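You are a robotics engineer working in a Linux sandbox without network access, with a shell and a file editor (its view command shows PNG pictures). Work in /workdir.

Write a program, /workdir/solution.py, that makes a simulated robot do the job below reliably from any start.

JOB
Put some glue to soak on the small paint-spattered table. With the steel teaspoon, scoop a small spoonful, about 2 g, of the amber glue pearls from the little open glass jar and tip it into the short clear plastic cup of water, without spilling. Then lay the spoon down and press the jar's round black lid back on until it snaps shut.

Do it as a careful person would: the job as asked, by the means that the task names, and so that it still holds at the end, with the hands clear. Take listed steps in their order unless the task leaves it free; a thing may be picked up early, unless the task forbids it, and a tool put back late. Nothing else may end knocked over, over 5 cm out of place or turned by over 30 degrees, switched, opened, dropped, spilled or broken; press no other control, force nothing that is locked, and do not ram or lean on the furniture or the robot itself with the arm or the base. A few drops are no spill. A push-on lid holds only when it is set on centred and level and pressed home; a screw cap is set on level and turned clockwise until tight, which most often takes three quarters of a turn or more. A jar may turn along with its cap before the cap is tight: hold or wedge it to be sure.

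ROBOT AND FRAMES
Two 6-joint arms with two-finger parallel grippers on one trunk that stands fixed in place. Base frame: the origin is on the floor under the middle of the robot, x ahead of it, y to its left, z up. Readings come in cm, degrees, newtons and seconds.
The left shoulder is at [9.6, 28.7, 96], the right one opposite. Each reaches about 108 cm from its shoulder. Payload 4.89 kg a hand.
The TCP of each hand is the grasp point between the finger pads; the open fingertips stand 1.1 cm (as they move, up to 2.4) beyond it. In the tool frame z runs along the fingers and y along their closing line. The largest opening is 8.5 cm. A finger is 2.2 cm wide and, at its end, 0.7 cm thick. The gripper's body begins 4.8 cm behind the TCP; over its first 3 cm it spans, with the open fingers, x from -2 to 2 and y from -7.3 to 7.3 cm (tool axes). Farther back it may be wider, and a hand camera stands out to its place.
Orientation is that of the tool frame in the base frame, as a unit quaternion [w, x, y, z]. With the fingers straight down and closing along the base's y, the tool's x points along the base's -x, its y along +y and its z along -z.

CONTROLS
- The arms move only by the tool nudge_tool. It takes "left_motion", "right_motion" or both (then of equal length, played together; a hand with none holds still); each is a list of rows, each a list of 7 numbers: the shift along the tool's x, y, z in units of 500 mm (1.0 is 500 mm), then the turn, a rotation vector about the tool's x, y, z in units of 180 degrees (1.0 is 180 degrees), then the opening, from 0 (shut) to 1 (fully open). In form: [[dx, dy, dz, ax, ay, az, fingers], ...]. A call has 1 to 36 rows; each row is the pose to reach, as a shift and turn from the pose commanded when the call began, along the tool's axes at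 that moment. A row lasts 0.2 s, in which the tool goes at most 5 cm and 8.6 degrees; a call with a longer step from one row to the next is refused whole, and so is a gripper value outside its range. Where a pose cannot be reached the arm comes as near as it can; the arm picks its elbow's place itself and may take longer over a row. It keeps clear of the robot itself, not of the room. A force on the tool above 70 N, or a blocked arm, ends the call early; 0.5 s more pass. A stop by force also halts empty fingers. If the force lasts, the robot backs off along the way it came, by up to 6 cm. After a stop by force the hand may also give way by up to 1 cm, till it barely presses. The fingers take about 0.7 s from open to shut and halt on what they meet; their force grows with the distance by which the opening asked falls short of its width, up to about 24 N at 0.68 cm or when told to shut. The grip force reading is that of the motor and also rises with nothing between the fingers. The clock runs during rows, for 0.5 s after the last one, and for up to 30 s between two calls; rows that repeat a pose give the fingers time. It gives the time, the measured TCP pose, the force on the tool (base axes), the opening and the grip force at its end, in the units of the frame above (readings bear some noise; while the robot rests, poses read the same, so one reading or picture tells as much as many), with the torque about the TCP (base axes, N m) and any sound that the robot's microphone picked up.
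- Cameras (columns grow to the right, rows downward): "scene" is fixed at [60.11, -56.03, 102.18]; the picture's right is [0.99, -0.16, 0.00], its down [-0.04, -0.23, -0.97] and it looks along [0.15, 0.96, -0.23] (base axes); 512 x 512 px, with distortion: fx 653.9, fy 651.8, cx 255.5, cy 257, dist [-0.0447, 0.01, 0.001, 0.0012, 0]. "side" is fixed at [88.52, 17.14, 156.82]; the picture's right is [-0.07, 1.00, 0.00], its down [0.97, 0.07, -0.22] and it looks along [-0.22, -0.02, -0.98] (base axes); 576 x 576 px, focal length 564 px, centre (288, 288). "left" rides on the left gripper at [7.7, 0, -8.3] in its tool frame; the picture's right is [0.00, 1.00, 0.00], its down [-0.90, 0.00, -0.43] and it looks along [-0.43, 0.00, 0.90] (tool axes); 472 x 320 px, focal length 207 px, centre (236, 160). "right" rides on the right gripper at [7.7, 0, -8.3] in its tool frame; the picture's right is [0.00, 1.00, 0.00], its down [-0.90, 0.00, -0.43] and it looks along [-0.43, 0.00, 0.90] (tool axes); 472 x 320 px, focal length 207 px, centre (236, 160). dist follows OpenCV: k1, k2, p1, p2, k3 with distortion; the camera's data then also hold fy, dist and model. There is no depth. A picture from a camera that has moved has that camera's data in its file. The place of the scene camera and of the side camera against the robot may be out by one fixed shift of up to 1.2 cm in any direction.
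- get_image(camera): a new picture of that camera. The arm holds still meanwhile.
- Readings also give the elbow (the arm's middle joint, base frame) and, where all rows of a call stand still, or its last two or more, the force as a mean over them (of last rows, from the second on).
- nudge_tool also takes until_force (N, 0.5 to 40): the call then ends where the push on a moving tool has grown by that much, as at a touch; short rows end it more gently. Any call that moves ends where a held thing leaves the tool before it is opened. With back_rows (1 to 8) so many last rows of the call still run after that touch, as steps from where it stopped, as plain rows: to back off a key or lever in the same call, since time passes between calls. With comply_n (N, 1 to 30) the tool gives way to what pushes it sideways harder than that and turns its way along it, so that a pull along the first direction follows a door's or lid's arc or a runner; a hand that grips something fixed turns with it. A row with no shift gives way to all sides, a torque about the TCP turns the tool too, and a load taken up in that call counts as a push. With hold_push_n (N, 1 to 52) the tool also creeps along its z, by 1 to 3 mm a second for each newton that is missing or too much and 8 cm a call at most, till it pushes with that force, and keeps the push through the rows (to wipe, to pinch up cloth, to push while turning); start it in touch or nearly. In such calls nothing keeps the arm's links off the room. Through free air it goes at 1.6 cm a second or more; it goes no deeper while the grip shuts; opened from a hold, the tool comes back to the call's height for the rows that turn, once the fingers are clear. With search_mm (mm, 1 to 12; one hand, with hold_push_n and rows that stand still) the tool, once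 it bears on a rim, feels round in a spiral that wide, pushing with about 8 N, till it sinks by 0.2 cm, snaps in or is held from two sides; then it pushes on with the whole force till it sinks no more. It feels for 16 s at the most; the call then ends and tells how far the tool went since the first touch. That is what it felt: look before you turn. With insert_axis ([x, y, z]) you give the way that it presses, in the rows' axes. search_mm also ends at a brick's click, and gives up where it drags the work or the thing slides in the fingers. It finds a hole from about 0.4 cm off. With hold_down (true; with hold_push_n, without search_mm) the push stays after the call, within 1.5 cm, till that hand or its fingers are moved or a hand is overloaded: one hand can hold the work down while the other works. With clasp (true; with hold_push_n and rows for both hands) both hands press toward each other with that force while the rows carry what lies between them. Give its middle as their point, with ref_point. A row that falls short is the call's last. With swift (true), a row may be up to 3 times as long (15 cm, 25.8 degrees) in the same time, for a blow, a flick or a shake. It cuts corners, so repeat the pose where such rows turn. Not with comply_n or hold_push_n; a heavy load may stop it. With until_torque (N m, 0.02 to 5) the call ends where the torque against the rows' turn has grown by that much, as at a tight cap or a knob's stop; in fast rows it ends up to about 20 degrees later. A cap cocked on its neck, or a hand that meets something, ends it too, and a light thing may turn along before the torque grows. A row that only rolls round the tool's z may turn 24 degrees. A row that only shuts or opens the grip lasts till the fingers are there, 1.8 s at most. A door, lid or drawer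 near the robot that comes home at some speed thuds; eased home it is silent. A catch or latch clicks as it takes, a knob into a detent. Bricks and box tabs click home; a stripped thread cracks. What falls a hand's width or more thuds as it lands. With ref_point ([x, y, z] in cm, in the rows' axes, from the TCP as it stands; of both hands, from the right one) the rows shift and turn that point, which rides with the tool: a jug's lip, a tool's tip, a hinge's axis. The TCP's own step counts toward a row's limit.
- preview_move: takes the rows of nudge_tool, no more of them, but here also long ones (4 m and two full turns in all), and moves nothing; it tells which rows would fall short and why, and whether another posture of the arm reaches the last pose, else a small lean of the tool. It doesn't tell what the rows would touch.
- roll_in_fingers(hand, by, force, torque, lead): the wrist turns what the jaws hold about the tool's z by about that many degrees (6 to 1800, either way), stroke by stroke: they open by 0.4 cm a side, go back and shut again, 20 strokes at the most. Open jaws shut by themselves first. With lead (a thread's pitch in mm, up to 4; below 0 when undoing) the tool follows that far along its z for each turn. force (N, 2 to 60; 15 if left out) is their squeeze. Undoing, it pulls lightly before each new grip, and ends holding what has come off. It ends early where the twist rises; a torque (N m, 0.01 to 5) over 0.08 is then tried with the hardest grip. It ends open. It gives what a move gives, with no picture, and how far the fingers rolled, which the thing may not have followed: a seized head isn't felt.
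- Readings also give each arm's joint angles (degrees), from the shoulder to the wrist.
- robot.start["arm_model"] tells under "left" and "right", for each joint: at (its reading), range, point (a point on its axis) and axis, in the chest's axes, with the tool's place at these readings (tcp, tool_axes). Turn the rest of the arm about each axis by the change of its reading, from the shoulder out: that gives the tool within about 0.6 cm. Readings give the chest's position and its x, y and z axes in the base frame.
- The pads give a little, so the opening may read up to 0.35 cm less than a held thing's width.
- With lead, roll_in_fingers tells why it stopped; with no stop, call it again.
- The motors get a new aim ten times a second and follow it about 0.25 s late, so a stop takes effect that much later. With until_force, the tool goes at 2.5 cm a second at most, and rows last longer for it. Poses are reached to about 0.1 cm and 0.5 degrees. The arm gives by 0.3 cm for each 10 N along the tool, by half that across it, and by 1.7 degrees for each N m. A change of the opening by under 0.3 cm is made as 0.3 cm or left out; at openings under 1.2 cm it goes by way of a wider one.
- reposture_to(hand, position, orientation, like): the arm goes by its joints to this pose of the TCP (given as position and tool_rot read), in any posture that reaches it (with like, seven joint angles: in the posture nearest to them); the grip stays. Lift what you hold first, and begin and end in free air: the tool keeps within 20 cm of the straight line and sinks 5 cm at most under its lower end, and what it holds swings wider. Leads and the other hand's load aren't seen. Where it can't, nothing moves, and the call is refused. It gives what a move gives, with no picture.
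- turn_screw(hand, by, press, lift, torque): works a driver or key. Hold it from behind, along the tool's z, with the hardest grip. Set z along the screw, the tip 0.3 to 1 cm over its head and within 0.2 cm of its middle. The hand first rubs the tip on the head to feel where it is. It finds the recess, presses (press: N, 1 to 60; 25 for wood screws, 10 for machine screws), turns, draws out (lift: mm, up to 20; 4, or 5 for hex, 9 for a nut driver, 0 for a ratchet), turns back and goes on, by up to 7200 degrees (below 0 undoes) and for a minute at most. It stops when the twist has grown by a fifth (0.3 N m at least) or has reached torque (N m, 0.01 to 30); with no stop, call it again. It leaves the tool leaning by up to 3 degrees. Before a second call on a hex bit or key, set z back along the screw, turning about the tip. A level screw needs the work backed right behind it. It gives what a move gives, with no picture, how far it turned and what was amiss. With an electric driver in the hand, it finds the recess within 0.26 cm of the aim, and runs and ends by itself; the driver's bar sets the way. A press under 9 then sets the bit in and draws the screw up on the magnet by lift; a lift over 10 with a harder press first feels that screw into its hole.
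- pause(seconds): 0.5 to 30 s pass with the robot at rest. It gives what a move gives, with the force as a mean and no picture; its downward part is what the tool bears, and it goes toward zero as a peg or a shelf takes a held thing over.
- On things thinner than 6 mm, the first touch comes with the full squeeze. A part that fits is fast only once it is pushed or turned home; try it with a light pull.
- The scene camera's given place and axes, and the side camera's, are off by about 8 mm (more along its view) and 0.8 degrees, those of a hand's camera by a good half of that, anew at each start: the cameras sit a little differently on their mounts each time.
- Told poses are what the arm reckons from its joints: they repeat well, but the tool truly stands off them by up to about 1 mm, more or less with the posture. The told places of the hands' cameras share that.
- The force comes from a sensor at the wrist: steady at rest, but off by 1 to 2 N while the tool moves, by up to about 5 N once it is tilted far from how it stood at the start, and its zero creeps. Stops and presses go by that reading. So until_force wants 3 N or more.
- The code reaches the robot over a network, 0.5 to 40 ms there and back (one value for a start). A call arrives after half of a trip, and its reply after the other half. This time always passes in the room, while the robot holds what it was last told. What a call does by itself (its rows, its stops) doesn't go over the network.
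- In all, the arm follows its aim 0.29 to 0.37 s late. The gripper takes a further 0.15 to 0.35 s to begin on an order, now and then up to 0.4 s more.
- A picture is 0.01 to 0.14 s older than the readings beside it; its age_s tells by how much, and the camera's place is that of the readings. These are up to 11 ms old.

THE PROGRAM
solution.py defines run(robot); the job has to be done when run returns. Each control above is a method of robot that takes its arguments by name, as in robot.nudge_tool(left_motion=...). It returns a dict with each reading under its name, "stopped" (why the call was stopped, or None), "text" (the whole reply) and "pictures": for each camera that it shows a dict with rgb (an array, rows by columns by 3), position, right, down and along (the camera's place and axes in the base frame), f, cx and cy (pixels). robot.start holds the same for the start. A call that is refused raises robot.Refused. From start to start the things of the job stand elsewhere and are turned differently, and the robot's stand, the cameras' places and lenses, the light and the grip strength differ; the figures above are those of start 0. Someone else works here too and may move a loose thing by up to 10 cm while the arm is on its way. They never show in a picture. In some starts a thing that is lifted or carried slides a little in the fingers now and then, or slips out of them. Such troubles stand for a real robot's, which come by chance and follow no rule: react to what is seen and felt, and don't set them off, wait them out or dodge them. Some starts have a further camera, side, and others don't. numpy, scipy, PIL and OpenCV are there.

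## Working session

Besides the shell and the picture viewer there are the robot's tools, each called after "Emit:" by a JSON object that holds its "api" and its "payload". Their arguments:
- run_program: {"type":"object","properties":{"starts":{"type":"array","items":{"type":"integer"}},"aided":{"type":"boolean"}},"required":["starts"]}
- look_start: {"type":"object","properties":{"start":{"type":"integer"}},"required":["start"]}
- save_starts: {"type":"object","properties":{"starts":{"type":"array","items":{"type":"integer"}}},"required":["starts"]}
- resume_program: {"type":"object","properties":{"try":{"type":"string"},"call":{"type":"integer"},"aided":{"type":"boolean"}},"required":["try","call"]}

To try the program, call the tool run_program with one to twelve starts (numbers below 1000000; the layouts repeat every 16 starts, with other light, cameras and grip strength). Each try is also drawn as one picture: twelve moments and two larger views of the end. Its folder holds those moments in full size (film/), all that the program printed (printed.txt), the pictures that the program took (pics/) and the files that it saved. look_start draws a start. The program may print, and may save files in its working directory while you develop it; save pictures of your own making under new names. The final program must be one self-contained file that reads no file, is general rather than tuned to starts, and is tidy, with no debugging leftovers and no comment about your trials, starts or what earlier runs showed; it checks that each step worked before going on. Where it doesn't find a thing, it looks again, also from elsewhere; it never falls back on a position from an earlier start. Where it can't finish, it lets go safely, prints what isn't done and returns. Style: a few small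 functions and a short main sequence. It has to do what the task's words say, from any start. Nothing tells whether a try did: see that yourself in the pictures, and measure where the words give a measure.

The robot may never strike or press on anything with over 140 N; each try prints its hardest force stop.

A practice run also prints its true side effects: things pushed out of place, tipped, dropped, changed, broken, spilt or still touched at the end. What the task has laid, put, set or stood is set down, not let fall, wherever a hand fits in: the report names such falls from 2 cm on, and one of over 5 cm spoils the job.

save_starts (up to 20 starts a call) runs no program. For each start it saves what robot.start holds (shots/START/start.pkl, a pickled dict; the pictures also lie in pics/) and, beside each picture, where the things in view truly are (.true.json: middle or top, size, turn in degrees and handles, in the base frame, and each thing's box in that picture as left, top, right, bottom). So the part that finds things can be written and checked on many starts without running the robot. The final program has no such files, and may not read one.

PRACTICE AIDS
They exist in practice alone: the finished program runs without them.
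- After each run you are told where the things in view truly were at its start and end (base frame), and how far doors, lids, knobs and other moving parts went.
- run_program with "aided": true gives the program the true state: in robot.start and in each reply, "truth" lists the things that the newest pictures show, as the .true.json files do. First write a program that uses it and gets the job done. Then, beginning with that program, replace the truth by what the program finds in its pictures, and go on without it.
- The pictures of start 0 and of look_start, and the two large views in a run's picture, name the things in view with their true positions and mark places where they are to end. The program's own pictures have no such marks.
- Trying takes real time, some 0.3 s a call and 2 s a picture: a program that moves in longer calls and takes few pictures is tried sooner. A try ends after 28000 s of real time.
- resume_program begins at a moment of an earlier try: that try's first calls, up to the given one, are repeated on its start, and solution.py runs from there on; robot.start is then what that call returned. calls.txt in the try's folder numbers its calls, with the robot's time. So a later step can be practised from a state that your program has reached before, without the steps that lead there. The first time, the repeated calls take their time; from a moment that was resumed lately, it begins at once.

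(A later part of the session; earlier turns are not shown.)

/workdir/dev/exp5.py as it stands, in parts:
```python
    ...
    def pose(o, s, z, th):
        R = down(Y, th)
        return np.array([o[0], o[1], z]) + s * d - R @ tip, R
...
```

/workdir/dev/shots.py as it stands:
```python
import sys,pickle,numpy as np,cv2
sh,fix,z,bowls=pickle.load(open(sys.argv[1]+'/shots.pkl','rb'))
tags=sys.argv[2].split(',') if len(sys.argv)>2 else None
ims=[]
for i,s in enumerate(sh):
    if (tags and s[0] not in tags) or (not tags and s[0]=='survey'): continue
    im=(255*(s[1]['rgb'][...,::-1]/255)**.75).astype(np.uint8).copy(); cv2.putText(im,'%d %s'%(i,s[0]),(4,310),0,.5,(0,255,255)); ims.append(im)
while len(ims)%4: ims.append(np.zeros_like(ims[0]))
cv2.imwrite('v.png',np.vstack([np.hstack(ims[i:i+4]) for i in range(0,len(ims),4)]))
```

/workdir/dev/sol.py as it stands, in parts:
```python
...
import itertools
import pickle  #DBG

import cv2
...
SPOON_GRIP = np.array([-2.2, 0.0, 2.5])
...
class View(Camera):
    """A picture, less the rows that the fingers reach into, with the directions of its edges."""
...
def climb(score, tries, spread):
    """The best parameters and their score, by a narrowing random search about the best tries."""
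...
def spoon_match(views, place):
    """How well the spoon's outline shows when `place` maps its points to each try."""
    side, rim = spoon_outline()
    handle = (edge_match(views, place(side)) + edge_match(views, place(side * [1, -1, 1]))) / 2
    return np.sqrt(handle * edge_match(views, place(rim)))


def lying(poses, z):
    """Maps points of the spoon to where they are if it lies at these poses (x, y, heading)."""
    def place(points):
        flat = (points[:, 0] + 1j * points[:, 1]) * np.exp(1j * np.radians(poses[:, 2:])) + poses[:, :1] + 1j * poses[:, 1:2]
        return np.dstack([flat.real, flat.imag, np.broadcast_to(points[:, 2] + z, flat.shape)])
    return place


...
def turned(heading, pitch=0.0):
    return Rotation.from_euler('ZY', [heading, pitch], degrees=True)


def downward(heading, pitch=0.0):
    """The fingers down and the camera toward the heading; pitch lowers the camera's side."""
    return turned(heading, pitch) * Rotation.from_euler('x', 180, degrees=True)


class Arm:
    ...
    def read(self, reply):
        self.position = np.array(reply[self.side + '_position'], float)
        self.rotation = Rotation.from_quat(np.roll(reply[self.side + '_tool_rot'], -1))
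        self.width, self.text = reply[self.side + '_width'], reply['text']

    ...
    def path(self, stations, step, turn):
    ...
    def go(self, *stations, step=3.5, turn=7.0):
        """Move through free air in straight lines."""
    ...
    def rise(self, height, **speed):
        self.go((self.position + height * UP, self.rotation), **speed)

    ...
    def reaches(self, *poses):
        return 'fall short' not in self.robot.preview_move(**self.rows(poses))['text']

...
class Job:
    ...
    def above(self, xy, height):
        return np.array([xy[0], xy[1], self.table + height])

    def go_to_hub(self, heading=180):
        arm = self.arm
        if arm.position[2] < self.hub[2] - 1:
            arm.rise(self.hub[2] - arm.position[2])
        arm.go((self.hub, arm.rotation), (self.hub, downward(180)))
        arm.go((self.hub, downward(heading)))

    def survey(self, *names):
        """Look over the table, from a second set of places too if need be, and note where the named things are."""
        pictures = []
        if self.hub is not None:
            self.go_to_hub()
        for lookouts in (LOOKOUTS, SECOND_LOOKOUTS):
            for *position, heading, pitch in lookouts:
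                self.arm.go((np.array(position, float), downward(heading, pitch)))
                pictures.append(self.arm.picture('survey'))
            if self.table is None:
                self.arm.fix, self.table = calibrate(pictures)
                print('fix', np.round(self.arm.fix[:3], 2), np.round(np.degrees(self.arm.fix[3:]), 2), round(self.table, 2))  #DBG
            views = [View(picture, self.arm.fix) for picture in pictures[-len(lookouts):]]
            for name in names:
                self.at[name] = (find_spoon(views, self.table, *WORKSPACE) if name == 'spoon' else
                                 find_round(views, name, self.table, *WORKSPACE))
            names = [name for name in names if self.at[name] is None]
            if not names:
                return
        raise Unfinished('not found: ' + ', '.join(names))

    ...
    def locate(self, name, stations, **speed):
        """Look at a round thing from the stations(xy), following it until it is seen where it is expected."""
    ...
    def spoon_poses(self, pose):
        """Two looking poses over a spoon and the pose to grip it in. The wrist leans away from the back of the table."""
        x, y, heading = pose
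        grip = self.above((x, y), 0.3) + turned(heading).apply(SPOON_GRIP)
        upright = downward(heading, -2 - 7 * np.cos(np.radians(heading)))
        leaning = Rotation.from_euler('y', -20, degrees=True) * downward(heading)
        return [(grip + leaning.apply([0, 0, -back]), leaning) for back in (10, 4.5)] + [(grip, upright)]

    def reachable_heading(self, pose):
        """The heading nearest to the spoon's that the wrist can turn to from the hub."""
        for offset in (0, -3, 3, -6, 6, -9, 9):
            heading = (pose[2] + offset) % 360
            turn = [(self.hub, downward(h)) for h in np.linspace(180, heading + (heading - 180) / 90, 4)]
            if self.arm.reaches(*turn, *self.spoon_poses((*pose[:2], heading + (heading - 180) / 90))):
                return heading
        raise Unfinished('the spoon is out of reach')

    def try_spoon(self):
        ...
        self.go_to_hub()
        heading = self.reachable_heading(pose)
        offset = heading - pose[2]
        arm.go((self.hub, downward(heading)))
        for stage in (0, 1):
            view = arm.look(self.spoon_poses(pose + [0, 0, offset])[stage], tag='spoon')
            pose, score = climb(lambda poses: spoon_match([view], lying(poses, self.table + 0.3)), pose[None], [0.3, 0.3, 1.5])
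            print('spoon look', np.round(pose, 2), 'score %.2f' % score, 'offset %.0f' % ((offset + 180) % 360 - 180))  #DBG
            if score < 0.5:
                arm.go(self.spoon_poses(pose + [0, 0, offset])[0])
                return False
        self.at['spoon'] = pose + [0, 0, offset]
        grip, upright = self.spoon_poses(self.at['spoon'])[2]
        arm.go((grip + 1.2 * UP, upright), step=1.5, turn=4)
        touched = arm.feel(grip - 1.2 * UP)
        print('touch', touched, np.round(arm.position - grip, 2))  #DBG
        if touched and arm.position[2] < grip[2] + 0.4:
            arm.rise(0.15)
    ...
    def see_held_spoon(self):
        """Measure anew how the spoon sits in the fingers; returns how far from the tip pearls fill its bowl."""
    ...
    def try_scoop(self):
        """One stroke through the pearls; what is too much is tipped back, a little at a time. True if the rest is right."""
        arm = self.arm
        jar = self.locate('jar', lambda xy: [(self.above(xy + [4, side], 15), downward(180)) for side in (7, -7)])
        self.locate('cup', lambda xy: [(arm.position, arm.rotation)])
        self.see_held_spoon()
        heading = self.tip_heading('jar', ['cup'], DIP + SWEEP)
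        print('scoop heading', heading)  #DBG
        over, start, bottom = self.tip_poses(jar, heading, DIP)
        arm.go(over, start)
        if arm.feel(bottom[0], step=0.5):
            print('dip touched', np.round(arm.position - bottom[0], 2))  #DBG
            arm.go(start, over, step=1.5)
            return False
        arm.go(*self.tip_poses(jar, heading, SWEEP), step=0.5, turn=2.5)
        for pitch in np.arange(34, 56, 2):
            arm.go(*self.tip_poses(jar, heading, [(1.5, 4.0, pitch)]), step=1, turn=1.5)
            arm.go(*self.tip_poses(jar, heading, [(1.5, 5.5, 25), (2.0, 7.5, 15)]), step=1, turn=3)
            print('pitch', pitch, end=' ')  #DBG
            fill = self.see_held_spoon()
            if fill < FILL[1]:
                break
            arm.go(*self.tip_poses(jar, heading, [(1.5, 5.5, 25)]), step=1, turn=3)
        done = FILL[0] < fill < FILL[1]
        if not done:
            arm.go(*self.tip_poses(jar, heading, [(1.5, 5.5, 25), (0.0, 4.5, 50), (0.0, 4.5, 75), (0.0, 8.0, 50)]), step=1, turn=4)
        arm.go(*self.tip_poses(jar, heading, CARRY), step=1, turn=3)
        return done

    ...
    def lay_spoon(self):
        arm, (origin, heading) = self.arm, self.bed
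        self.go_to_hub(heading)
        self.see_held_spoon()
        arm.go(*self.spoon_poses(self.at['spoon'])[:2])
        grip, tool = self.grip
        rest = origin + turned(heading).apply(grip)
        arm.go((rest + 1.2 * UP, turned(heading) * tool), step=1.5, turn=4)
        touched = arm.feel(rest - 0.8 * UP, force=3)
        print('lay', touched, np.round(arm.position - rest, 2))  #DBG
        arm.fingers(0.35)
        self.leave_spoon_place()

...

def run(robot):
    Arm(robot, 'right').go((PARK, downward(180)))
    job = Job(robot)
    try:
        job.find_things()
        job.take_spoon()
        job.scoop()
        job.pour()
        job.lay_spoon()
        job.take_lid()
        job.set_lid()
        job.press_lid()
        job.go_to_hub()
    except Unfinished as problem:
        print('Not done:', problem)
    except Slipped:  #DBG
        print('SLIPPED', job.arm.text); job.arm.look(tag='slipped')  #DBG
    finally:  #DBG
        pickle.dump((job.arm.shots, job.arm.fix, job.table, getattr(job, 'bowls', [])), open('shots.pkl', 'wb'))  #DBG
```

```bash
cd /workdir && cat > dev/t8.py <<'E'
import sys,pickle; sys.path.insert(0,'dev')
from sol import *
T={33:(82.7,31,184),34:(76.3,35.3,160),35:(82.9,35.5,199),36:(78.8,36,18),37:(88,32.6,159),38:(75.6,31.9,1),39:(83.9,32.2,11),40:(84,34.5,51)}
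class A:
    width=0
    def look(s,tag): return s.v
for k,t in T.items():
    sh,fix,z,_=pickle.load(open('runs/020_start%d/shots.pkl'%k,'rb'))
    vs=[View(s[1],fix) for s in sh if s[0]=='spoon']; sv=[View(s[1],fix) for s in sh if s[0]=='survey']
    t=np.array(t,float); out=[]
    for views in (vs[:1],vs[1:],vs,sv,sv+vs):
        p,sc=climb(lambda poses: spoon_match(views, lying(poses, z + 0.3)), t[None]+[.2,-.2,1], [0.3, 0.3, 1.5])
        e=turned(t[2]).inv().apply(np.r_[p[:2]-t[:2],0])
        out.append('%5.2f %5.2f %4.1f (%.2f)'%(e[0],e[1],p[2]-t[2],sc))
    print(k,' | '.join(out))
    j=Job.__new__(Job); j.arm=a=A(); j.grip=SPOON_GRIP,downward(0,-2-7*np.cos(np.radians(t[2])))
    s=sh[-1]; a.v=View(s[1],fix); a.position,a.rotation=s[2],s[3]; j.see_held_spoon()
E
python3 dev/t8.py
```

```text
33 -0.13 -0.02 -0.6 (0.89) | -0.25 -0.00 -0.8 (0.81) | -0.14 -0.01 -0.5 (0.82) | -0.14 -0.02 -0.5 (0.86) | -0.14 -0.01 -0.5 (0.85)
held [-0.   1.8 -0.6] * 0.89/0.57 fill 0.02 0
34 -0.25 -0.02 -0.1 (0.96) | -0.27 -0.03  0.1 (1.02) | -0.26 -0.02 -0.1 (0.99) | -0.12 -0.02  0.1 (0.79) | -0.22 -0.03 -0.0 (0.81)
held [-0.1  2.9 -0.2] * 1.00/0.41 fill 0.02 0
35 -0.09  0.11 -0.3 (0.78) | -0.20  0.04  0.4 (0.77) | -0.12  0.11 -0.6 (0.74) | -0.08  0.08 -0.0 (0.62) | -0.11  0.08 -0.1 (0.64)
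held [-0.1  1.1  0.1]  0.70/0.64 fill 0.01 0
36  0.51 -0.02  1.4 (0.59) | -0.35 -0.21  1.5 (0.66) | -0.34 -0.17  0.8 (0.65) | -0.13  0.19 -3.1 (0.59) | -0.18  0.20 -3.0 (0.58)
held [-0.   3.1  0.5] * 0.78/0.43 fill 0.00 0
37 -0.14 -0.06  0.3 (0.82) | -0.21 -0.11  0.9 (0.87) | -0.19 -0.08  0.6 (0.79) | -0.03 -0.04  0.0 (0.72) | -0.15 -0.05  0.1 (0.71)
held [-0.1  2.5 -0.3] * 0.80/0.35 fill 0.01 0
38 -0.20  0.13 -0.5 (0.94) | -0.25  0.12 -0.6 (0.89) | -0.18  0.13 -0.5 (0.91) | -0.17  0.15 -0.1 (0.98) | -0.15  0.15 -0.3 (0.96)
held [-0.3 -1.4 -1.2] * 0.89/0.36 fill 0.00 0
39 -0.07 -0.21  0.7 (1.11) | -0.13  0.05 -1.6 (0.80) | -0.09 -0.20  0.9 (0.95) | -0.09 -0.24  0.9 (0.69) | -0.09 -0.22  1.0 (0.72)
held [-0.   1.7  0.5] * 0.74/0.54 fill 0.00 0
40 -0.16 -0.22  1.2 (0.98) | -0.14 -0.08 -0.5 (0.88) | -0.16 -0.08 -0.5 (0.97) | -0.04 -0.11  0.2 (1.09) | -0.06 -0.10  0.1 (1.05)
held [ 0.2  1.9 -0.8] * 0.89/0.35 fill 0.00 0
```

```bash
cd /workdir && python3 - <<'E'
s=open('dev/sol.py').read()
def rep(a,b):
    global s
    assert s.count(a)==1,(a,s.count(a)); s=s.replace(a,b)
rep("PARK = ","SHOULDER = np.array([9.6, 28.7])\nPARK = ")
rep('''    def go_to_hub(self, heading=180):
        arm = self.arm
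        if arm.position[2] < self.hub[2] - 1:
            arm.rise(self.hub[2] - arm.position[2])
        arm.go((self.hub, arm.rotation), (self.hub, downward(180)))
        arm.go((self.hub, downward(heading)))
''','''    def go_to_hub(self):
        """Ends with the camera toward the shoulder, from where the wrist turns equally far both ways."""
        arm = self.arm
        if arm.position[2] < self.hub[2] - 1:
            arm.rise(self.hub[2] - arm.position[2])
        facing = np.angle(complex(*SHOULDER - self.hub[:2]), deg=True)
        arm.go((self.hub, arm.rotation), (self.hub, downward(facing)))
''')
rep('''        for offset in (0, -3, 3, -6, 6, -9, 9):
            heading = (pose[2] + offset) % 360
            turn = [(self.hub, downward(h)) for h in np.linspace(180, heading + (heading - 180) / 90, 4)]
            if self.arm.reaches(*turn, *self.spoon_poses((*pose[:2], heading + (heading - 180) / 90))):
                return heading
''','''        for heading in pose[2] + np.array([0, -3, 3, -6, 6, -9, 9, -12, 12]):
            if all(self.arm.reaches((self.hub, downward(h)), *self.spoon_poses((*pose[:2], h))) for h in (heading - 2, heading + 2)):
                return heading
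''')
rep('''        self.go_to_hub(heading)
        self.see_held_spoon()
        arm.go(*self.spoon_poses(self.at['spoon'])[:2])
''','''        self.go_to_hub()
        arm.go((self.hub, downward(heading)), *self.spoon_poses(self.at['spoon'])[:2])
''')
rep("if score < 0.5:\n                arm.go","if score < 0.45:\n                arm.go")
rep("import pickle  #DBG\n","import pickle, builtins, functools  #DBG\n")
rep("def run(robot):\n","def run(robot):\n    globals()['print'] = functools.partial(builtins.print, file=open('log.txt', 'w'), flush=True)  #DBG\n")
open('dev/sol.py','w').write(s)
E
cp dev/sol.py solution.py; python3 -c "import solution"
```

```text
(no output)
```

Emit:
{"api": "run_program", "payload": {"starts": [38]}}

```text
start 38: the program ran to its end; ended at 246 s after 147 calls; force stops 0; side effects: none; picture: runs/022_start38/film.png
truly, at the start (base frame, cm): teaspoon middle [75.6, 31.9, 67.1], turned 1.0 degrees; glue pearls jar middle [72.0, 21.3, 68.5], turned 1.0 degrees; plastic water cup middle [65.8, 10.2, 69.9], turned 55.0 degrees; square-headed lily slat middle [50.6, 65.9, 98.2], turned 0.0 degrees; pale lily slat middle [59.1, 65.9, 98.1], turned 0.0 degrees; coppered lily slat middle [42.5, 65.9, 97.9], turned 0.0 degrees; water lily slat middle [34.5, 65.9, 97.9], turned 0.0 degrees; grape slat middle [67.9, 65.9, 98.0], turned 0.0 degrees; paint rag middle [68.3, 45.6, 67.9], its own corners [[60.0, 44.1, 65.7], [73.7, 41.1, 66.4], [76.0, 46.0, 66.4], [63.0, 49.4, 66.1]], 36% lying open; rinsing mug middle [76.0, 52.4, 69.6], turned 135.0 degrees; glue pearls lid middle [83.0, 19.0, 66.6], turned -90.0 degrees; plastic palette middle [79.3, 37.0, 66.2], turned -90.0 degrees; dark green pot lid middle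 [99.6, 7.8, 73.6], turned -92.0 degrees
truly, at the end (base frame, cm): teaspoon middle [75.5, 32.1, 67.1], turned -4.0 degrees; glue pearls jar middle [71.7, 21.3, 68.5], turned 1.0 degrees; plastic water cup middle [65.8, 10.2, 69.9], turned 55.0 degrees; glue pearls lid middle [71.7, 21.3, 70.8], turned -90.0 degrees; plastic palette middle [79.3, 37.0, 66.2], turned -90.0 degrees; paint rag middle [68.3, 45.6, 67.9], its own corners [[60.0, 44.1, 65.7], [73.7, 41.1, 66.4], [76.0, 46.0, 66.4], [63.0, 49.4, 66.1]], 36% lying open; rinsing mug middle [76.0, 52.4, 69.6], turned 135.0 degrees; fine brush middle [90.9, 17.7, 66.2], turned 94.0 degrees; fine brush middle [92.8, 15.4, 66.4], turned 87.0 degrees; dark blue paint pot middle [99.6, 33.3, 70.6], turned -92.0 degrees; picture card middle [98.8, 41.8, 84.5], turned -90.0 degrees; fine brush middle [94.3, 14.9, 66.3], turned 87.0 degrees; violet pot lid middle [99.6, 19.7, 73.6], turned -91.0 degrees; wicker basket middle [99.2, 41.1, 79.2], turned -88.0 degrees; red paint pot middle [99.6, 39.2, 70.6], turned -89.0 degrees; violet paint pot middle [99.6, 19.7, 70.6], turned -91.0 degrees
```

```bash
cd /workdir; cat runs/022_start38/log.txt
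```

```text
fix [-0.11 -0.14  1.37] [0.03 0.19 0.03] 66.01
  spoon [75.51 32.06  0.83] score 0.96
(jar 0.43) (cup 0.41) (lid 0.30) spoon look [75.49 32.05  0.38] score 1.08 offset -6
spoon look [75.45 32.06  0.1 ] score 0.82 offset -6
touch True [-0.    0.   -0.02]
width 0.76
held [-0.  -0.8 -0.5] * 0.81/0.59 fill 0.00 0.76
(jar 0.46) locate jar [71.92 21.36] moved 0.07
(cup 0.10) (cup 0.11) (cup 0.40) (cup 0.43) locate cup [65.77 10.32] moved 0.01
held [-0.   1.9  0.9] * 0.85/0.36 fill 0.00 0.76
scoop heading 180
pitch 34 held [ 0.3  9.8 -2.2]  0.56/0.35 fill 2.45 0.76
pitch 36 held [-0.   0.  -0.7]  0.52/0.36 fill 2.41 0.76
pitch 38 held [-0.  -1.  -0.9]  0.52/0.23 fill 2.28 0.76
pitch 40 held [ 0.  -3.7 -0.5]  0.57/0.37 fill 2.23 0.76
pitch 42 held [ 0.  -4.3 -0.6]  0.56/0.36 fill 2.22 0.76
pitch 44 held [ 0.  -1.9 -0.1]  0.57/0.35 fill 2.19 0.76
pitch 46 held [ 0.  -1.9 -0.3]  0.56/0.43 fill 1.97 0.76
pitch 48 held [ 0.  -4.2 -0.5]  0.60/0.30 fill 1.43 0.76
(cup 0.23) locate cup [65.67 10.28] moved 0.11
held [ 0.  -1.5 -0.7] * 0.86/0.38 fill 1.46 0.76
held [ 0.   0.1 -0.1]  0.88/0.83 fill 0.00 0.76
lay True [ 0.   -0.03 -0.01]
(lid 0.29) locate lid [82.93 19.09] moved 0.11
lid touch True [0.1  0.02 1.06] heading 180
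width 7.24
(jar 0.45) locate jar [71.93 21.38] moved 0.02
set True [ 0.06 -0.03  6.6 ] gap 5.02 heading 180 7.24
search 3 [-0.24 -0.02  5.9 ] gap 4.32 False
top True 7.78
press 20 7.6 True
```

```bash
cd /workdir && python3 dev/shots.py runs/022_start38 jar,cup,held,end
```

```text
(no output)
```

View /workdir/v.png

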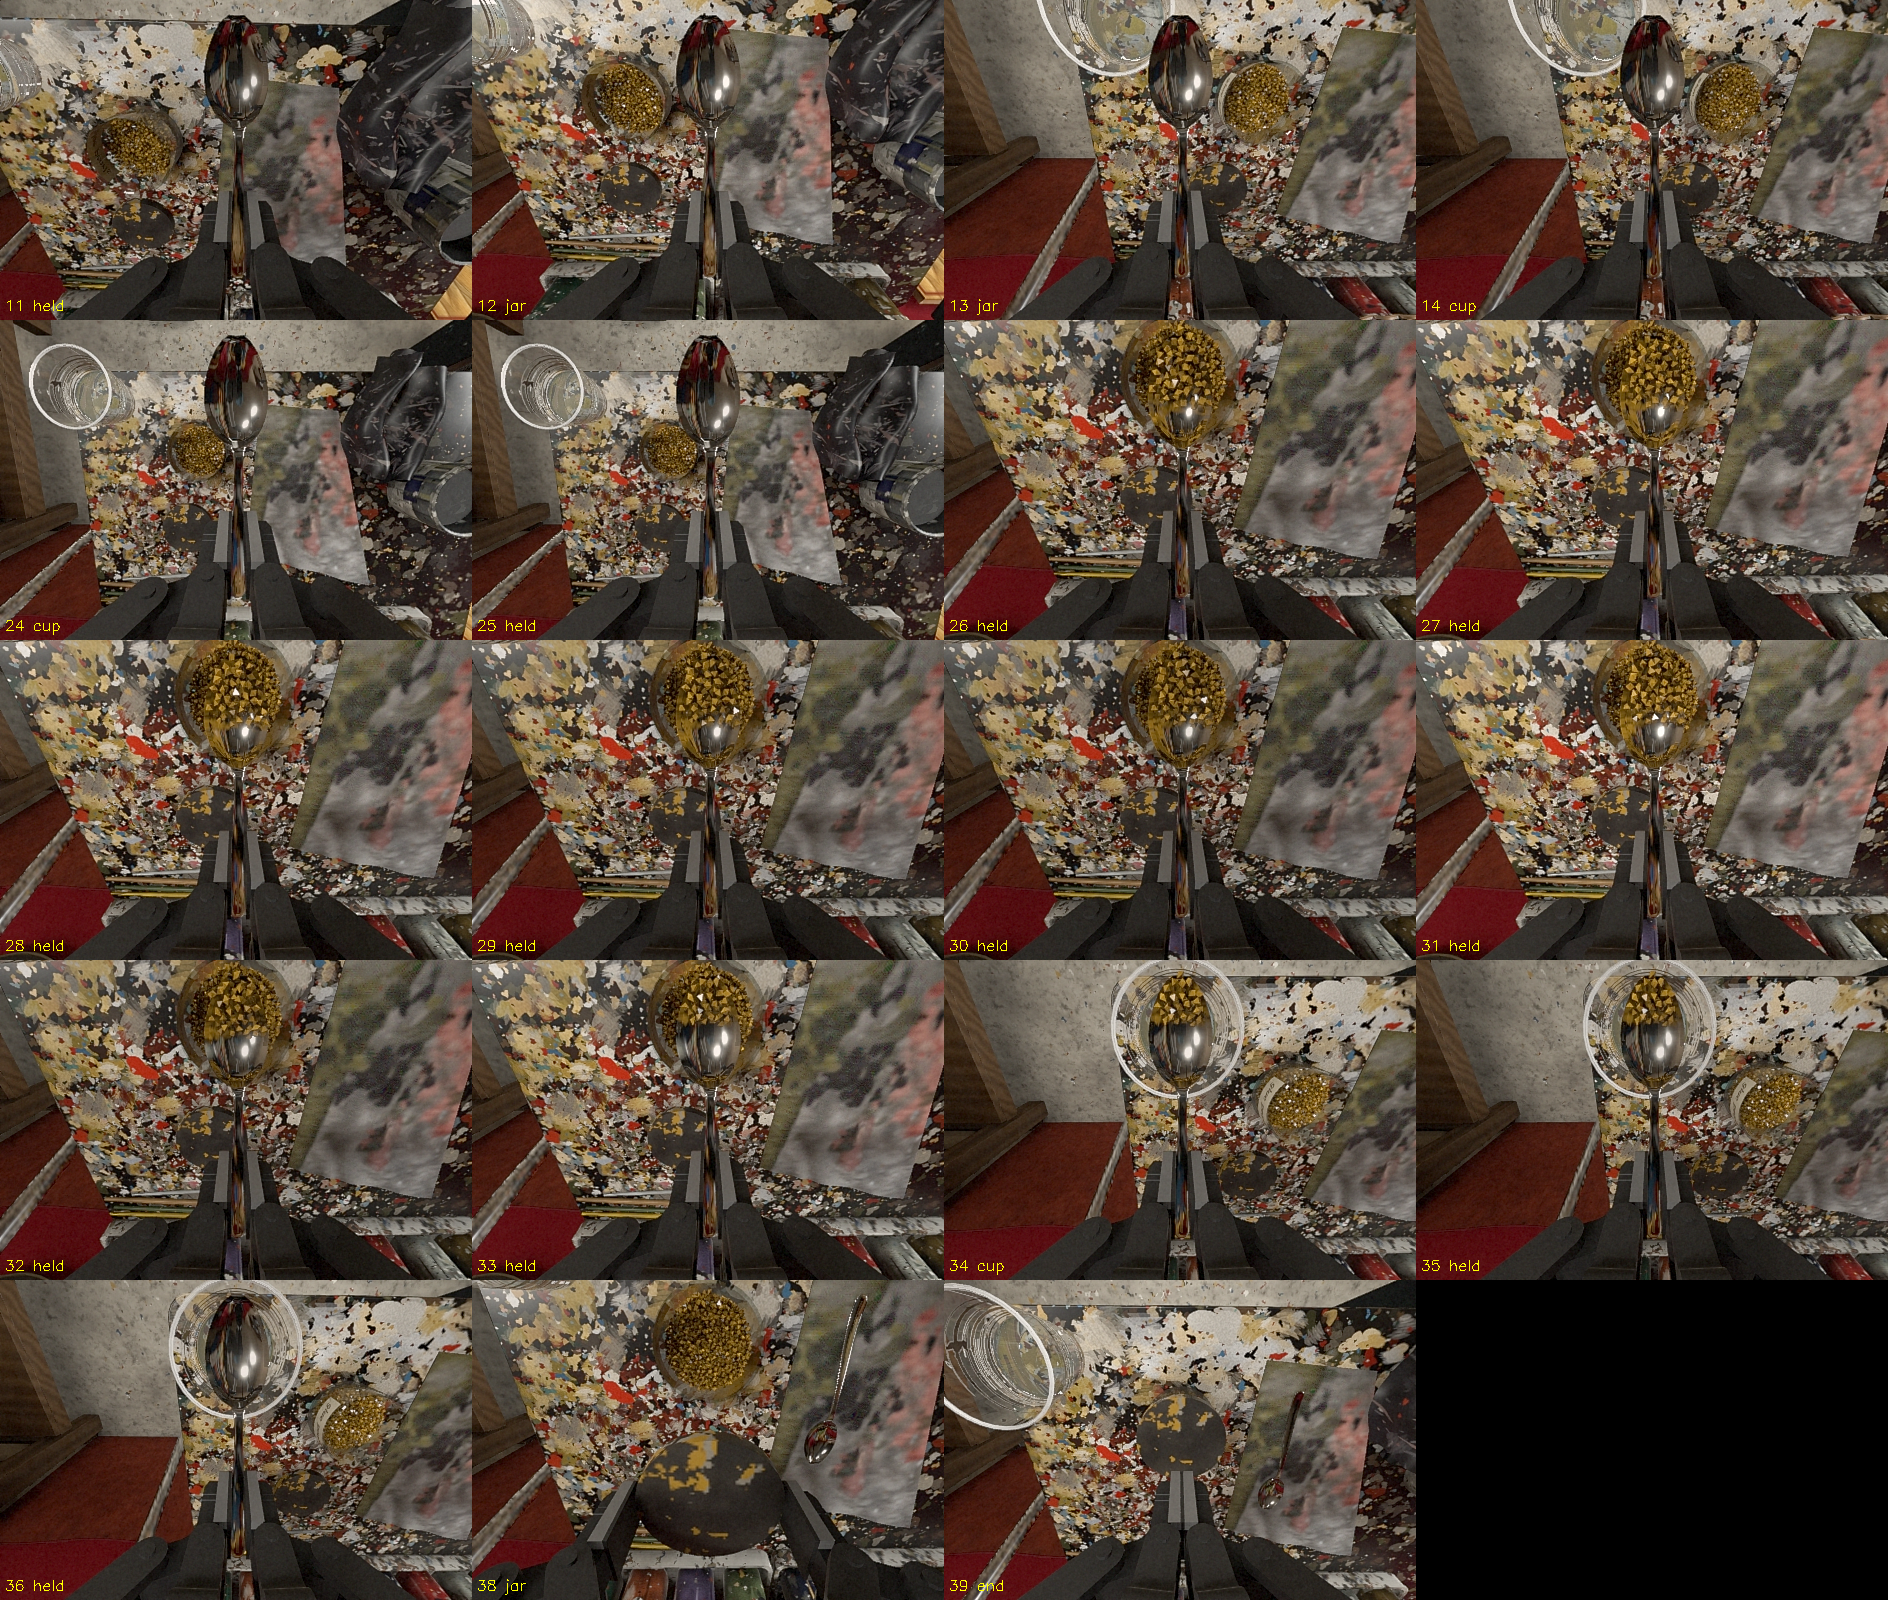

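```bash
cd /workdir && python3 - <<'E'
s=open('dev/sol.py').read()
def rep(a,b):
    global s
    assert s.count(a)==1,(a,s.count(a)); s=s.replace(a,b)
rep('''        jar = self.locate('jar', lambda xy: [(self.above(xy + [4, side], 15), downward(180)) for side in (7, -7)])
        self.locate('cup', lambda xy: [(arm.position, arm.rotation)])
''','''        self.locate('cup', lambda xy: [(self.above(xy + [3, 7], 18), downward(180))])
        jar = self.locate('jar', lambda xy: [(self.above(xy + [4, side], 15), downward(180)) for side in (-7, 7)])
''')
rep("np.arange(34, 56, 2)","np.arange(38, 58, 2)")
open('dev/sol.py','w').write(s)
E
cp dev/sol.py solution.py; python3 -c "import solution"
```

```text
(no output)
```

Emit:
{"api": "run_program", "payload": {"starts": [41,42,43,44,45,46,47,48]}}

```text
start 41: the program ran to its end; ended at 255 s after 138 calls; force stops 0; side effects: none; picture: runs/023_start41/film.png
truly, at the start (base frame, cm): teaspoon middle [88.1, 32.9, 67.1], turned -132.0 degrees; glue pearls jar middle [75.0, 22.0, 68.5], turned -90.0 degrees; plastic water cup middle [75.7, 11.1, 69.9], turned -141.0 degrees; paint rag middle [73.3, 45.6, 67.9], its own corners [[65.0, 44.1, 65.7], [78.7, 41.1, 66.4], [81.0, 46.0, 66.4], [68.0, 49.4, 66.1]], 36% lying open; pale lily slat middle [64.1, 65.9, 98.1], turned 0.0 degrees; grape slat middle [72.9, 65.9, 98.0], turned 0.0 degrees; square-headed lily slat middle [55.6, 65.9, 98.2], turned 0.0 degrees; rinsing mug middle [81.0, 52.4, 69.6], turned 135.0 degrees; plastic palette middle [84.3, 37.0, 66.2], turned -90.0 degrees; picture card middle [103.8, 41.8, 84.5], turned -90.0 degrees; wicker basket middle [104.2, 41.1, 79.2], turned -88.0 degrees; glue pearls lid middle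 [88.0, 19.0, 66.6], turned -90.0 degrees; dark blue pot lid middle [104.6, 33.3, 73.6], turned -92.0 degrees; white paint pot middle [104.6, 45.2, 70.6], turned -91.0 degrees; red paint pot middle [104.6, 39.2, 70.6], turned -89.0 degrees; raw sienna paint pot middle [104.6, 51.1, 70.6], turned -88.0 degrees
truly, at the end (base frame, cm): teaspoon middle [88.1, 32.8, 67.1], turned -133.0 degrees; glue pearls jar middle [75.0, 22.0, 68.5], turned -90.0 degrees; plastic water cup middle [75.7, 11.1, 69.9], turned -141.0 degrees; glue pearls lid middle [75.0, 22.0, 70.8], turned -125.0 degrees; plastic palette middle [84.4, 36.9, 66.2], turned -90.0 degrees; paint rag middle [73.3, 45.6, 67.9], its own corners [[65.0, 44.0, 65.7], [78.7, 41.1, 66.4], [81.0, 46.0, 66.4], [68.0, 49.4, 66.1]], 36% lying open; rinsing mug middle [81.0, 52.4, 69.6], turned 135.0 degrees; fine brush middle [95.9, 17.7, 66.2], turned 94.0 degrees; dark blue pot lid middle [104.6, 33.3, 73.6], turned -92.0 degrees; green earth pot lid middle [104.6, 25.6, 73.6], turned -88.0 degrees; dark blue paint pot middle [104.6, 33.3, 70.6], turned -92.0 degrees; picture card middle [103.8, 41.8, 84.5], turned -90.0 degrees; fine brush middle [97.8, 15.4, 66.4], turned 87.0 degrees; green earth paint pot middle [104.6, 25.6, 70.6], turned -88.0 degrees; wicker basket middle [104.2, 41.1, 79.2], turned -88.0 degrees; red paint pot middle [104.6, 39.2, 70.6], turned -89.0 degrees

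start 42: the program ran to its end; ended at 189 s after 101 calls; force stops 0; side effects: none; picture: runs/023_start42/film.png
truly, at the start (base frame, cm): teaspoon middle [80.5, 37.1, 67.1], turned 99.0 degrees; glue pearls jar middle [70.0, 22.0, 68.5], turned -90.0 degrees; plastic water cup middle [72.6, 11.6, 69.9], turned -32.0 degrees; pale lily slat middle [59.1, 65.9, 98.1], turned 0.0 degrees; square-headed lily slat middle [50.6, 65.9, 98.2], turned 0.0 degrees; coppered lily slat middle [42.5, 65.9, 97.9], turned 0.0 degrees; grape slat middle [67.9, 65.9, 98.0], turned 0.0 degrees; water lily slat middle [34.5, 65.9, 97.9], turned 0.0 degrees; laurel slat middle [26.8, 65.8, 97.6], turned 0.0 degrees; paint rag middle [68.3, 45.6, 67.9], its own corners [[60.0, 44.1, 65.7], [73.7, 41.1, 66.4], [76.0, 46.0, 66.4], [63.0, 49.4, 66.1]], 36% lying open; rinsing mug middle [76.0, 52.4, 69.6], turned 135.0 degrees; silvered olive slat middle [19.0, 65.8, 97.5], turned 0.0 degrees; glue pearls lid middle [83.0, 19.0, 66.6], turned -90.0 degrees; chrome maulstick middle [88.0, -1.2, 59.1], turned -90.0 degrees; dark green pot lid middle [99.6, 7.8, 73.6], turned -92.0 degrees; fine brush middle [90.9, 17.7, 66.2], turned 94.0 degrees
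truly, at the end (base frame, cm): teaspoon middle [80.6, 37.0, 67.1], turned 98.0 degrees; glue pearls jar middle [69.7, 21.9, 68.5], turned -89.0 degrees; plastic water cup middle [72.6, 11.6, 69.9], turned -32.0 degrees; plastic palette middle [79.4, 37.0, 66.2], turned -90.0 degrees; glue pearls lid middle [69.7, 21.9, 70.8], turned -115.0 degrees; paint rag middle [68.3, 45.6, 67.9], its own corners [[60.0, 44.1, 65.7], [73.7, 41.1, 66.4], [76.0, 46.0, 66.4], [63.0, 49.4, 66.1]], 36% lying open; rinsing mug middle [76.0, 52.4, 69.6], turned 135.0 degrees; fine brush middle [98.0, 37.3, 84.9], turned 77.0 degrees; dark blue pot lid middle [99.6, 33.3, 73.6], turned -92.0 degrees; picture card middle [98.8, 41.8, 84.5], turned -90.0 degrees; red pot lid middle [99.6, 39.2, 73.6], turned -89.0 degrees; wicker basket middle [99.2, 41.1, 79.2], turned -88.0 degrees; dark blue paint pot middle [99.6, 33.3, 70.6], turned -92.0 degrees; fine brush middle [90.9, 17.7, 66.2], turned 94.0 degrees; red paint pot middle [99.6, 39.2, 70.6], turned -89.0 degrees; green earth pot lid middle [99.6, 25.6, 73.6], turned -88.0 degrees

start 43: the program ran to its end; ended at 220 s after 113 calls; force stops 0; side effects: none; picture: runs/023_start43/film.png
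truly, at the start (base frame, cm): teaspoon middle [94.4, 38.7, 67.1], turned -12.0 degrees; glue pearls jar middle [90.0, 9.7, 68.5], turned 21.0 degrees; plastic water cup middle [76.1, 12.7, 69.9], turned 4.0 degrees; water lily slat middle [44.5, 65.9, 97.9], turned 0.0 degrees; coppered lily slat middle [52.4, 65.9, 97.9], turned 0.0 degrees; laurel slat middle [36.8, 65.8, 97.6], turned 0.0 degrees; square-headed lily slat middle [60.6, 65.9, 98.2], turned 0.0 degrees; silvered olive slat middle [29.0, 65.8, 97.5], turned 0.0 degrees; pale lily slat middle [69.1, 65.9, 98.1], turned 0.0 degrees; olive slat middle [21.2, 65.8, 97.5], turned 0.0 degrees; hook chain middle [26.8, 62.2, 68.5], turned to 0.0 degrees (shut -70.0, open 70.0); paint rag middle [78.3, 45.6, 67.9], its own corners [[70.0, 44.1, 65.7], [83.7, 41.1, 66.4], [86.0, 46.0, 66.4], [73.0, 49.4, 66.1]], 36% lying open; grape slat middle [77.9, 65.9, 98.0], turned 0.0 degrees; bead string middle [24.7, 61.9, 65.7]; olive slat middle [13.7, 65.7, 97.0], turned 0.0 degrees
truly, at the end (base frame, cm): teaspoon middle [94.5, 38.7, 67.1], turned -14.0 degrees; glue pearls jar middle [89.8, 9.7, 68.5], turned 22.0 degrees; plastic water cup middle [76.1, 12.7, 69.9], turned 4.0 degrees; plastic palette middle [89.3, 37.0, 66.2], turned -90.0 degrees; paint rag middle [78.3, 45.6, 67.9], its own corners [[70.0, 44.1, 65.7], [83.7, 41.1, 66.4], [86.0, 46.0, 66.4], [73.0, 49.4, 66.1]], 36% lying open; rinsing mug middle [86.0, 52.4, 69.6], turned 135.0 degrees; fine brush middle [108.0, 37.3, 84.9], turned 77.0 degrees; picture card middle [108.8, 41.8, 84.5], turned -90.0 degrees; dark blue pot lid middle [109.6, 33.3, 73.6], turned -92.0 degrees; wicker basket middle [109.2, 41.2, 79.2], turned -88.0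 degrees; red paint pot middle [109.6, 39.2, 70.6], turned -89.0 degrees; dark blue paint pot middle [109.6, 33.3, 70.6], turned -92.0 degrees; green earth pot lid middle [109.6, 25.6, 73.6], turned -88.0 degrees; fine brush middle [100.9, 17.7, 66.2], turned 94.0 degrees; green earth paint pot middle [109.6, 25.6, 70.6], turned -88.0 degrees; glue pearls lid middle [89.8, 9.7, 70.8], turned -116.0 degrees
truly, parts that move: hook chain turns from -70 (shut) to 70 (open) degrees: 0 at the start, 0 to 0 on the way, 0 at the end

start 44: the program ran to its end; ended at 206 s after 113 calls; force stops 0; side effects: none; picture: runs/023_start44/film.png
truly, at the start (base frame, cm): teaspoon middle [88.4, 36.6, 67.1], turned 56.0 degrees; glue pearls jar middle [70.3, 22.6, 68.5], turned -30.0 degrees; plastic water cup middle [74.4, 11.2, 69.9], turned -74.0 degrees; coppered lily slat middle [47.5, 65.9, 97.9], turned 0.0 degrees; square-headed lily slat middle [55.6, 65.9, 98.2], turned 0.0 degrees; water lily slat middle [39.5, 65.9, 97.9], turned 0.0 degrees; pale lily slat middle [64.1, 65.9, 98.1], turned 0.0 degrees; laurel slat middle [31.8, 65.8, 97.6], turned 0.0 degrees; grape slat middle [72.9, 65.9, 98.0], turned 0.0 degrees; paint rag middle [73.3, 45.6, 67.9], its own corners [[65.0, 44.1, 65.7], [78.7, 41.1, 66.4], [81.0, 46.0, 66.4], [68.0, 49.4, 66.1]], 36% lying open; chrome maulstick middle [93.0, -1.2, 59.1], turned -90.0 degrees; glue pearls lid middle [88.0, 19.0, 66.6], turned -90.0 degrees; silvered olive slat middle [24.0, 65.8, 97.5], turned 0.0 degrees; dark green pot lid middle [104.6, 7.8, 73.6], turned -92.0 degrees
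truly, at the end (base frame, cm): teaspoon middle [88.6, 36.9, 67.1], turned 56.0 degrees; glue pearls jar middle [70.3, 22.6, 68.5], turned -30.0 degrees; plastic water cup middle [74.4, 11.2, 69.9], turned -74.0 degrees; plastic palette middle [84.3, 36.9, 66.2], turned -90.0 degrees; paint rag middle [73.3, 45.6, 67.9], its own corners [[65.0, 44.1, 65.7], [78.7, 41.1, 66.4], [81.0, 46.0, 66.4], [68.0, 49.4, 66.1]], 36% lying open; glue pearls lid middle [70.3, 22.6, 70.8], turned -100.0 degrees; rinsing mug middle [81.0, 52.4, 69.6], turned 135.0 degrees; fine brush middle [103.0, 37.3, 84.9], turned 77.0 degrees; dark blue pot lid middle [104.6, 33.3, 73.6], turned -92.0 degrees; picture card middle [103.8, 41.8, 84.5], turned -90.0 degrees; fine brush middle [95.9, 17.7, 66.2], turned 94.0 degrees; wicker basket middle [104.2, 41.1, 79.2], turned -88.0 degrees; dark blue paint pot middle [104.6, 33.3, 70.6], turned -92.0 degrees; red paint pot middle [104.6, 39.2, 70.6], turned -89.0 degrees; green earth pot lid middle [104.6, 25.6, 73.6], turned -88.0 degrees; green earth paint pot middle [104.6, 25.6, 70.6], turned -88.0 degrees

start 45: the program ran to its end; ended at 309 s after 157 calls; force stops 0; side effects: spoon is still touched; picture: runs/023_start45/film.png
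truly, at the start (base frame, cm): teaspoon middle [88.8, 40.4, 67.1], turned -9.0 degrees; glue pearls jar middle [72.8, 23.4, 68.5], turned 175.0 degrees; plastic water cup middle [77.6, 10.5, 69.9], turned -102.0 degrees; square-headed lily slat middle [55.6, 65.9, 98.2], turned 0.0 degrees; coppered lily slat middle [47.5, 65.9, 97.9], turned 0.0 degrees; pale lily slat middle [64.1, 65.9, 98.1], turned 0.0 degrees; water lily slat middle [39.5, 65.9, 97.9], turned 0.0 degrees; grape slat middle [72.9, 65.9, 98.0], turned 0.0 degrees; paint rag middle [73.3, 45.6, 67.9], its own corners [[65.0, 44.1, 65.7], [78.7, 41.1, 66.4], [81.0, 46.0, 66.4], [68.0, 49.4, 66.1]], 36% lying open; rinsing mug middle [81.0, 52.4, 69.6], turned 135.0 degrees; plastic palette middle [84.3, 37.0, 66.2], turned -90.0 degrees
truly, at the end (base frame, cm): teaspoon middle [77.3, 23.4, 78.0], turned 180.0 degrees; glue pearls jar middle [72.8, 23.4, 68.5], turned 175.0 degrees; plastic water cup middle [77.6, 10.5, 69.9], turned -102.0 degrees; glue pearls lid middle [88.0, 19.0, 66.6], turned -90.0 degrees; plastic palette middle [84.3, 37.0, 66.2], turned -90.0 degrees; fine brush middle [95.9, 17.7, 66.2], turned 94.0 degrees; fine brush middle [97.8, 15.4, 66.4], turned 87.0 degrees; fine brush middle [99.3, 14.9, 66.3], turned 87.0 degrees; green earth pot lid middle [104.6, 25.6, 73.6], turned -88.0 degrees; violet pot lid middle [104.6, 19.7, 73.6], turned -91.0 degrees; paint rag middle [73.3, 45.6, 67.9], its own corners [[65.0, 44.1, 65.7], [78.7, 41.1, 66.4], [81.0, 46.0, 66.4], [68.0, 49.4, 66.1]], 36% lying open; fine brush middle [100.5, 13.2, 66.3], turned 87.0 degrees; green earth paint pot middle [104.6, 25.6, 70.6], turned -88.0 degrees; violet paint pot middle [104.6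, 19.7, 70.6], turned -91.0 degrees; red ochre pot lid middle [104.6, 13.7, 73.6], turned -89.0 degrees; dark blue pot lid middle [104.6, 33.3, 73.6], turned -92.0 degrees

start 46: the program ran to its end; ended at 210 s after 115 calls; force stops 0; side effects: none; picture: runs/023_start46/film.png
truly, at the start (base frame, cm): teaspoon middle [85.0, 39.0, 67.1], turned 10.0 degrees; glue pearls jar middle [72.6, 28.1, 68.5], turned 164.0 degrees; plastic water cup middle [80.8, 14.5, 69.9], turned -80.0 degrees; square-headed lily slat middle [55.6, 70.9, 98.2], turned 0.0 degrees; pale lily slat middle [64.1, 70.9, 98.1], turned 0.0 degrees; coppered lily slat middle [47.5, 70.9, 97.9], turned 0.0 degrees; grape slat middle [72.9, 70.9, 98.0], turned 0.0 degrees; water lily slat middle [39.5, 70.9, 97.9], turned 0.0 degrees; paint rag middle [73.4, 50.6, 67.9], its own corners [[65.0, 49.1, 65.7], [78.7, 46.1, 66.4], [81.0, 51.0, 66.4], [68.0, 54.4, 66.1]], 36% lying open; laurel slat middle [31.8, 70.8, 97.6], turned 0.0 degrees; rinsing mug middle [81.0, 57.4, 69.6], turned 135.0 degrees; silvered olive slat middle [24.0, 70.8, 97.5], turned 0.0 degrees; plastic palette middle [84.3, 42.0, 66.2], turned -90.0 degrees; hook chain middle [21.9, 67.2, 68.5], turned to 0.0 degrees (shut -70.0, open 70.0); glue pearls lid middle [88.0, 24.0, 66.6], turned -90.0 degrees; olive slat middle [16.3, 70.8, 97.5], turned 0.0 degrees
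truly, at the end (base frame, cm): teaspoon middle [85.0, 38.9, 67.1], turned 15.0 degrees; glue pearls jar middle [72.6, 28.2, 68.5], turned 165.0 degrees; plastic water cup middle [80.8, 14.5, 69.9], turned -80.0 degrees; glue pearls lid middle [72.6, 28.2, 70.8], turned -90.0 degrees; plastic palette middle [84.3, 42.0, 66.2], turned -90.0 degrees; paint rag middle [73.4, 50.6, 67.9], its own corners [[65.0, 49.1, 65.7], [78.7, 46.1, 66.4], [81.0, 51.0, 66.4], [68.0, 54.4, 66.1]], 36% lying open; rinsing mug middle [81.0, 57.4, 69.6], turned 135.0 degrees; fine brush middle [103.0, 42.3, 84.9], turned 77.0 degrees; fine brush middle [95.9, 22.7, 66.2], turned 94.0 degrees; dark blue pot lid middle [104.6, 38.3, 73.6], turned -92.0 degrees; dark blue paint pot middle [104.6, 38.3, 70.6], turned -92.0 degrees; picture card middle [103.8, 46.8, 84.5], turned -90.0 degrees; wicker basket middle [104.2, 46.1, 79.2], turned -88.0 degrees; red paint pot middle [104.6, 44.2, 70.6], turned -89.0 degrees; fine brush middle [97.8, 20.4, 66.4], turned 87.0 degrees; violet pot lid middle [104.6, 24.7, 73.6], turned -91.0 degrees
truly, parts that move: hook chain turns from -70 (shut) to 70 (open) degrees: 0 at the start, 0 to 0 on the way, 0 at the end

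start 47: the program ran to its end; ended at 238 s after 118 calls; force stops 0; side effects: none; picture: runs/023_start47/film.png
truly, at the start (base frame, cm): teaspoon middle [89.4, 41.7, 67.2], turned -68.0 degrees; glue pearls jar middle [76.4, 24.7, 68.5], turned -157.0 degrees; plastic water cup middle [71.3, 14.1, 69.9], turned 169.0 degrees; square-headed lily slat middle [55.6, 70.9, 98.2], turned 0.0 degrees; pale lily slat middle [64.1, 70.9, 98.1], turned 0.0 degrees; coppered lily slat middle [47.4, 70.9, 97.9], turned 0.0 degrees; water lily slat middle [39.5, 70.9, 97.9], turned 0.0 degrees; grape slat middle [72.9, 70.9, 98.0], turned 0.0 degrees; laurel slat middle [31.8, 70.8, 97.6], turned 0.0 degrees; silvered olive slat middle [24.0, 70.8, 97.5], turned 0.0 degrees; paint rag middle [73.3, 50.6, 67.9], its own corners [[65.0, 49.1, 65.7], [78.7, 46.1, 66.4], [81.0, 51.0, 66.4], [68.0, 54.4, 66.1]], 36% lying open; rinsing mug middle [81.0, 57.4, 69.6], turned 135.0 degrees; olive slat middle [16.2, 70.8, 97.5], turned 0.0 degrees
truly, at the end (base frame, cm): teaspoon middle [89.5, 41.8, 67.2], turned -68.0 degrees; glue pearls jar middle [76.5, 24.8, 68.5], turned -153.0 degrees; plastic water cup middle [71.3, 14.1, 69.9], turned 169.0 degrees; plastic palette middle [84.4, 42.0, 66.2], turned -90.0 degrees; paint rag middle [73.3, 50.6, 67.9], its own corners [[65.0, 49.1, 65.7], [78.7, 46.2, 66.4], [81.0, 51.0, 66.4], [68.0, 54.4, 66.1]], 36% lying open; glue pearls lid middle [76.5, 24.8, 70.8], turned -84.0 degrees; rinsing mug middle [81.0, 57.4, 69.6], turned 135.0 degrees; fine brush middle [103.0, 42.3, 84.9], turned 77.0 degrees; dark blue pot lid middle [104.6, 38.3, 73.6], turned -92.0 degrees; picture card middle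 [103.8, 46.8, 84.5], turned -90.0 degrees; wicker basket middle [104.2, 46.2, 79.2], turned -88.0 degrees; dark blue paint pot middle [104.6, 38.3, 70.6], turned -92.0 degrees; fine brush middle [95.9, 22.7, 66.2], turned 94.0 degrees; red paint pot middle [104.6, 44.2, 70.6], turned -89.0 degrees; green earth pot lid middle [104.6, 30.6, 73.6], turned -88.0 degrees; white pot lid middle [104.6, 50.2, 73.6], turned -91.0 degrees

start 48: the program ran to its end; ended at 194 s after 105 calls; force stops 0; side effects: none; picture: runs/023_start48/film.png
truly, at the start (base frame, cm): teaspoon middle [87.2, 32.5, 67.1], turned 25.0 degrees; glue pearls jar middle [77.7, 21.0, 68.5], turned -48.0 degrees; plastic water cup middle [78.0, 11.0, 69.9], turned -90.0 degrees; square-headed lily slat middle [60.6, 65.9, 98.2], turned 0.0 degrees; coppered lily slat middle [52.5, 65.9, 97.9], turned 0.0 degrees; pale lily slat middle [69.1, 65.9, 98.1], turned 0.0 degrees; water lily slat middle [44.5, 65.9, 97.9], turned 0.0 degrees; grape slat middle [77.9, 65.9, 98.0], turned 0.0 degrees; paint rag middle [78.3, 45.6, 67.9], its own corners [[70.0, 44.1, 65.7], [83.7, 41.1, 66.4], [86.0, 46.0, 66.4], [73.0, 49.4, 66.1]], 36% lying open; laurel slat middle [36.8, 65.8, 97.6], turned 0.0 degrees; rinsing mug middle [86.0, 52.4, 69.6], turned 135.0 degrees; silvered olive slat middle [29.0, 65.8, 97.5], turned 0.0 degrees; plastic palette middle [89.3, 37.0, 66.2], turned -90.0 degrees; olive slat middle [21.3, 65.8, 97.5], turned 0.0 degrees
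truly, at the end (base frame, cm): teaspoon middle [87.2, 32.3, 67.1], turned 25.0 degrees; glue pearls jar middle [77.6, 21.4, 68.5], turned -50.0 degrees; plastic water cup middle [78.0, 11.0, 69.9], turned -90.0 degrees; glue pearls lid middle [77.6, 21.4, 70.8], turned -130.0 degrees; plastic palette middle [89.4, 36.9, 66.2], turned -90.0 degrees; paint rag middle [78.3, 45.6, 67.9], its own corners [[70.0, 44.0, 65.7], [83.7, 41.1, 66.4], [86.0, 46.0, 66.4], [73.0, 49.4, 66.1]], 36% lying open; rinsing mug middle [86.0, 52.4, 69.6], turned 135.0 degrees; fine brush middle [100.9, 17.7, 66.2], turned 94.0 degrees; fine brush middle [108.0, 37.3, 84.9], turned 77.0 degrees; dark blue pot lid middle [109.6, 33.3, 73.6], turned -92.0 degrees; fine brush middle [102.8, 15.4, 66.4], turned 87.0 degrees; green earth pot lid middle [109.6, 25.6, 73.6], turned -88.0 degrees; dark blue paint pot middle [109.6, 33.3, 70.6], turned -92.0 degrees; green earth paint pot middle [109.6, 25.6, 70.6], turned -88.0 degrees; picture card middle [108.8, 41.8, 84.5], turned -90.0 degrees; fine brush middle [104.3, 14.9, 66.3], turned 87.0 degrees
```

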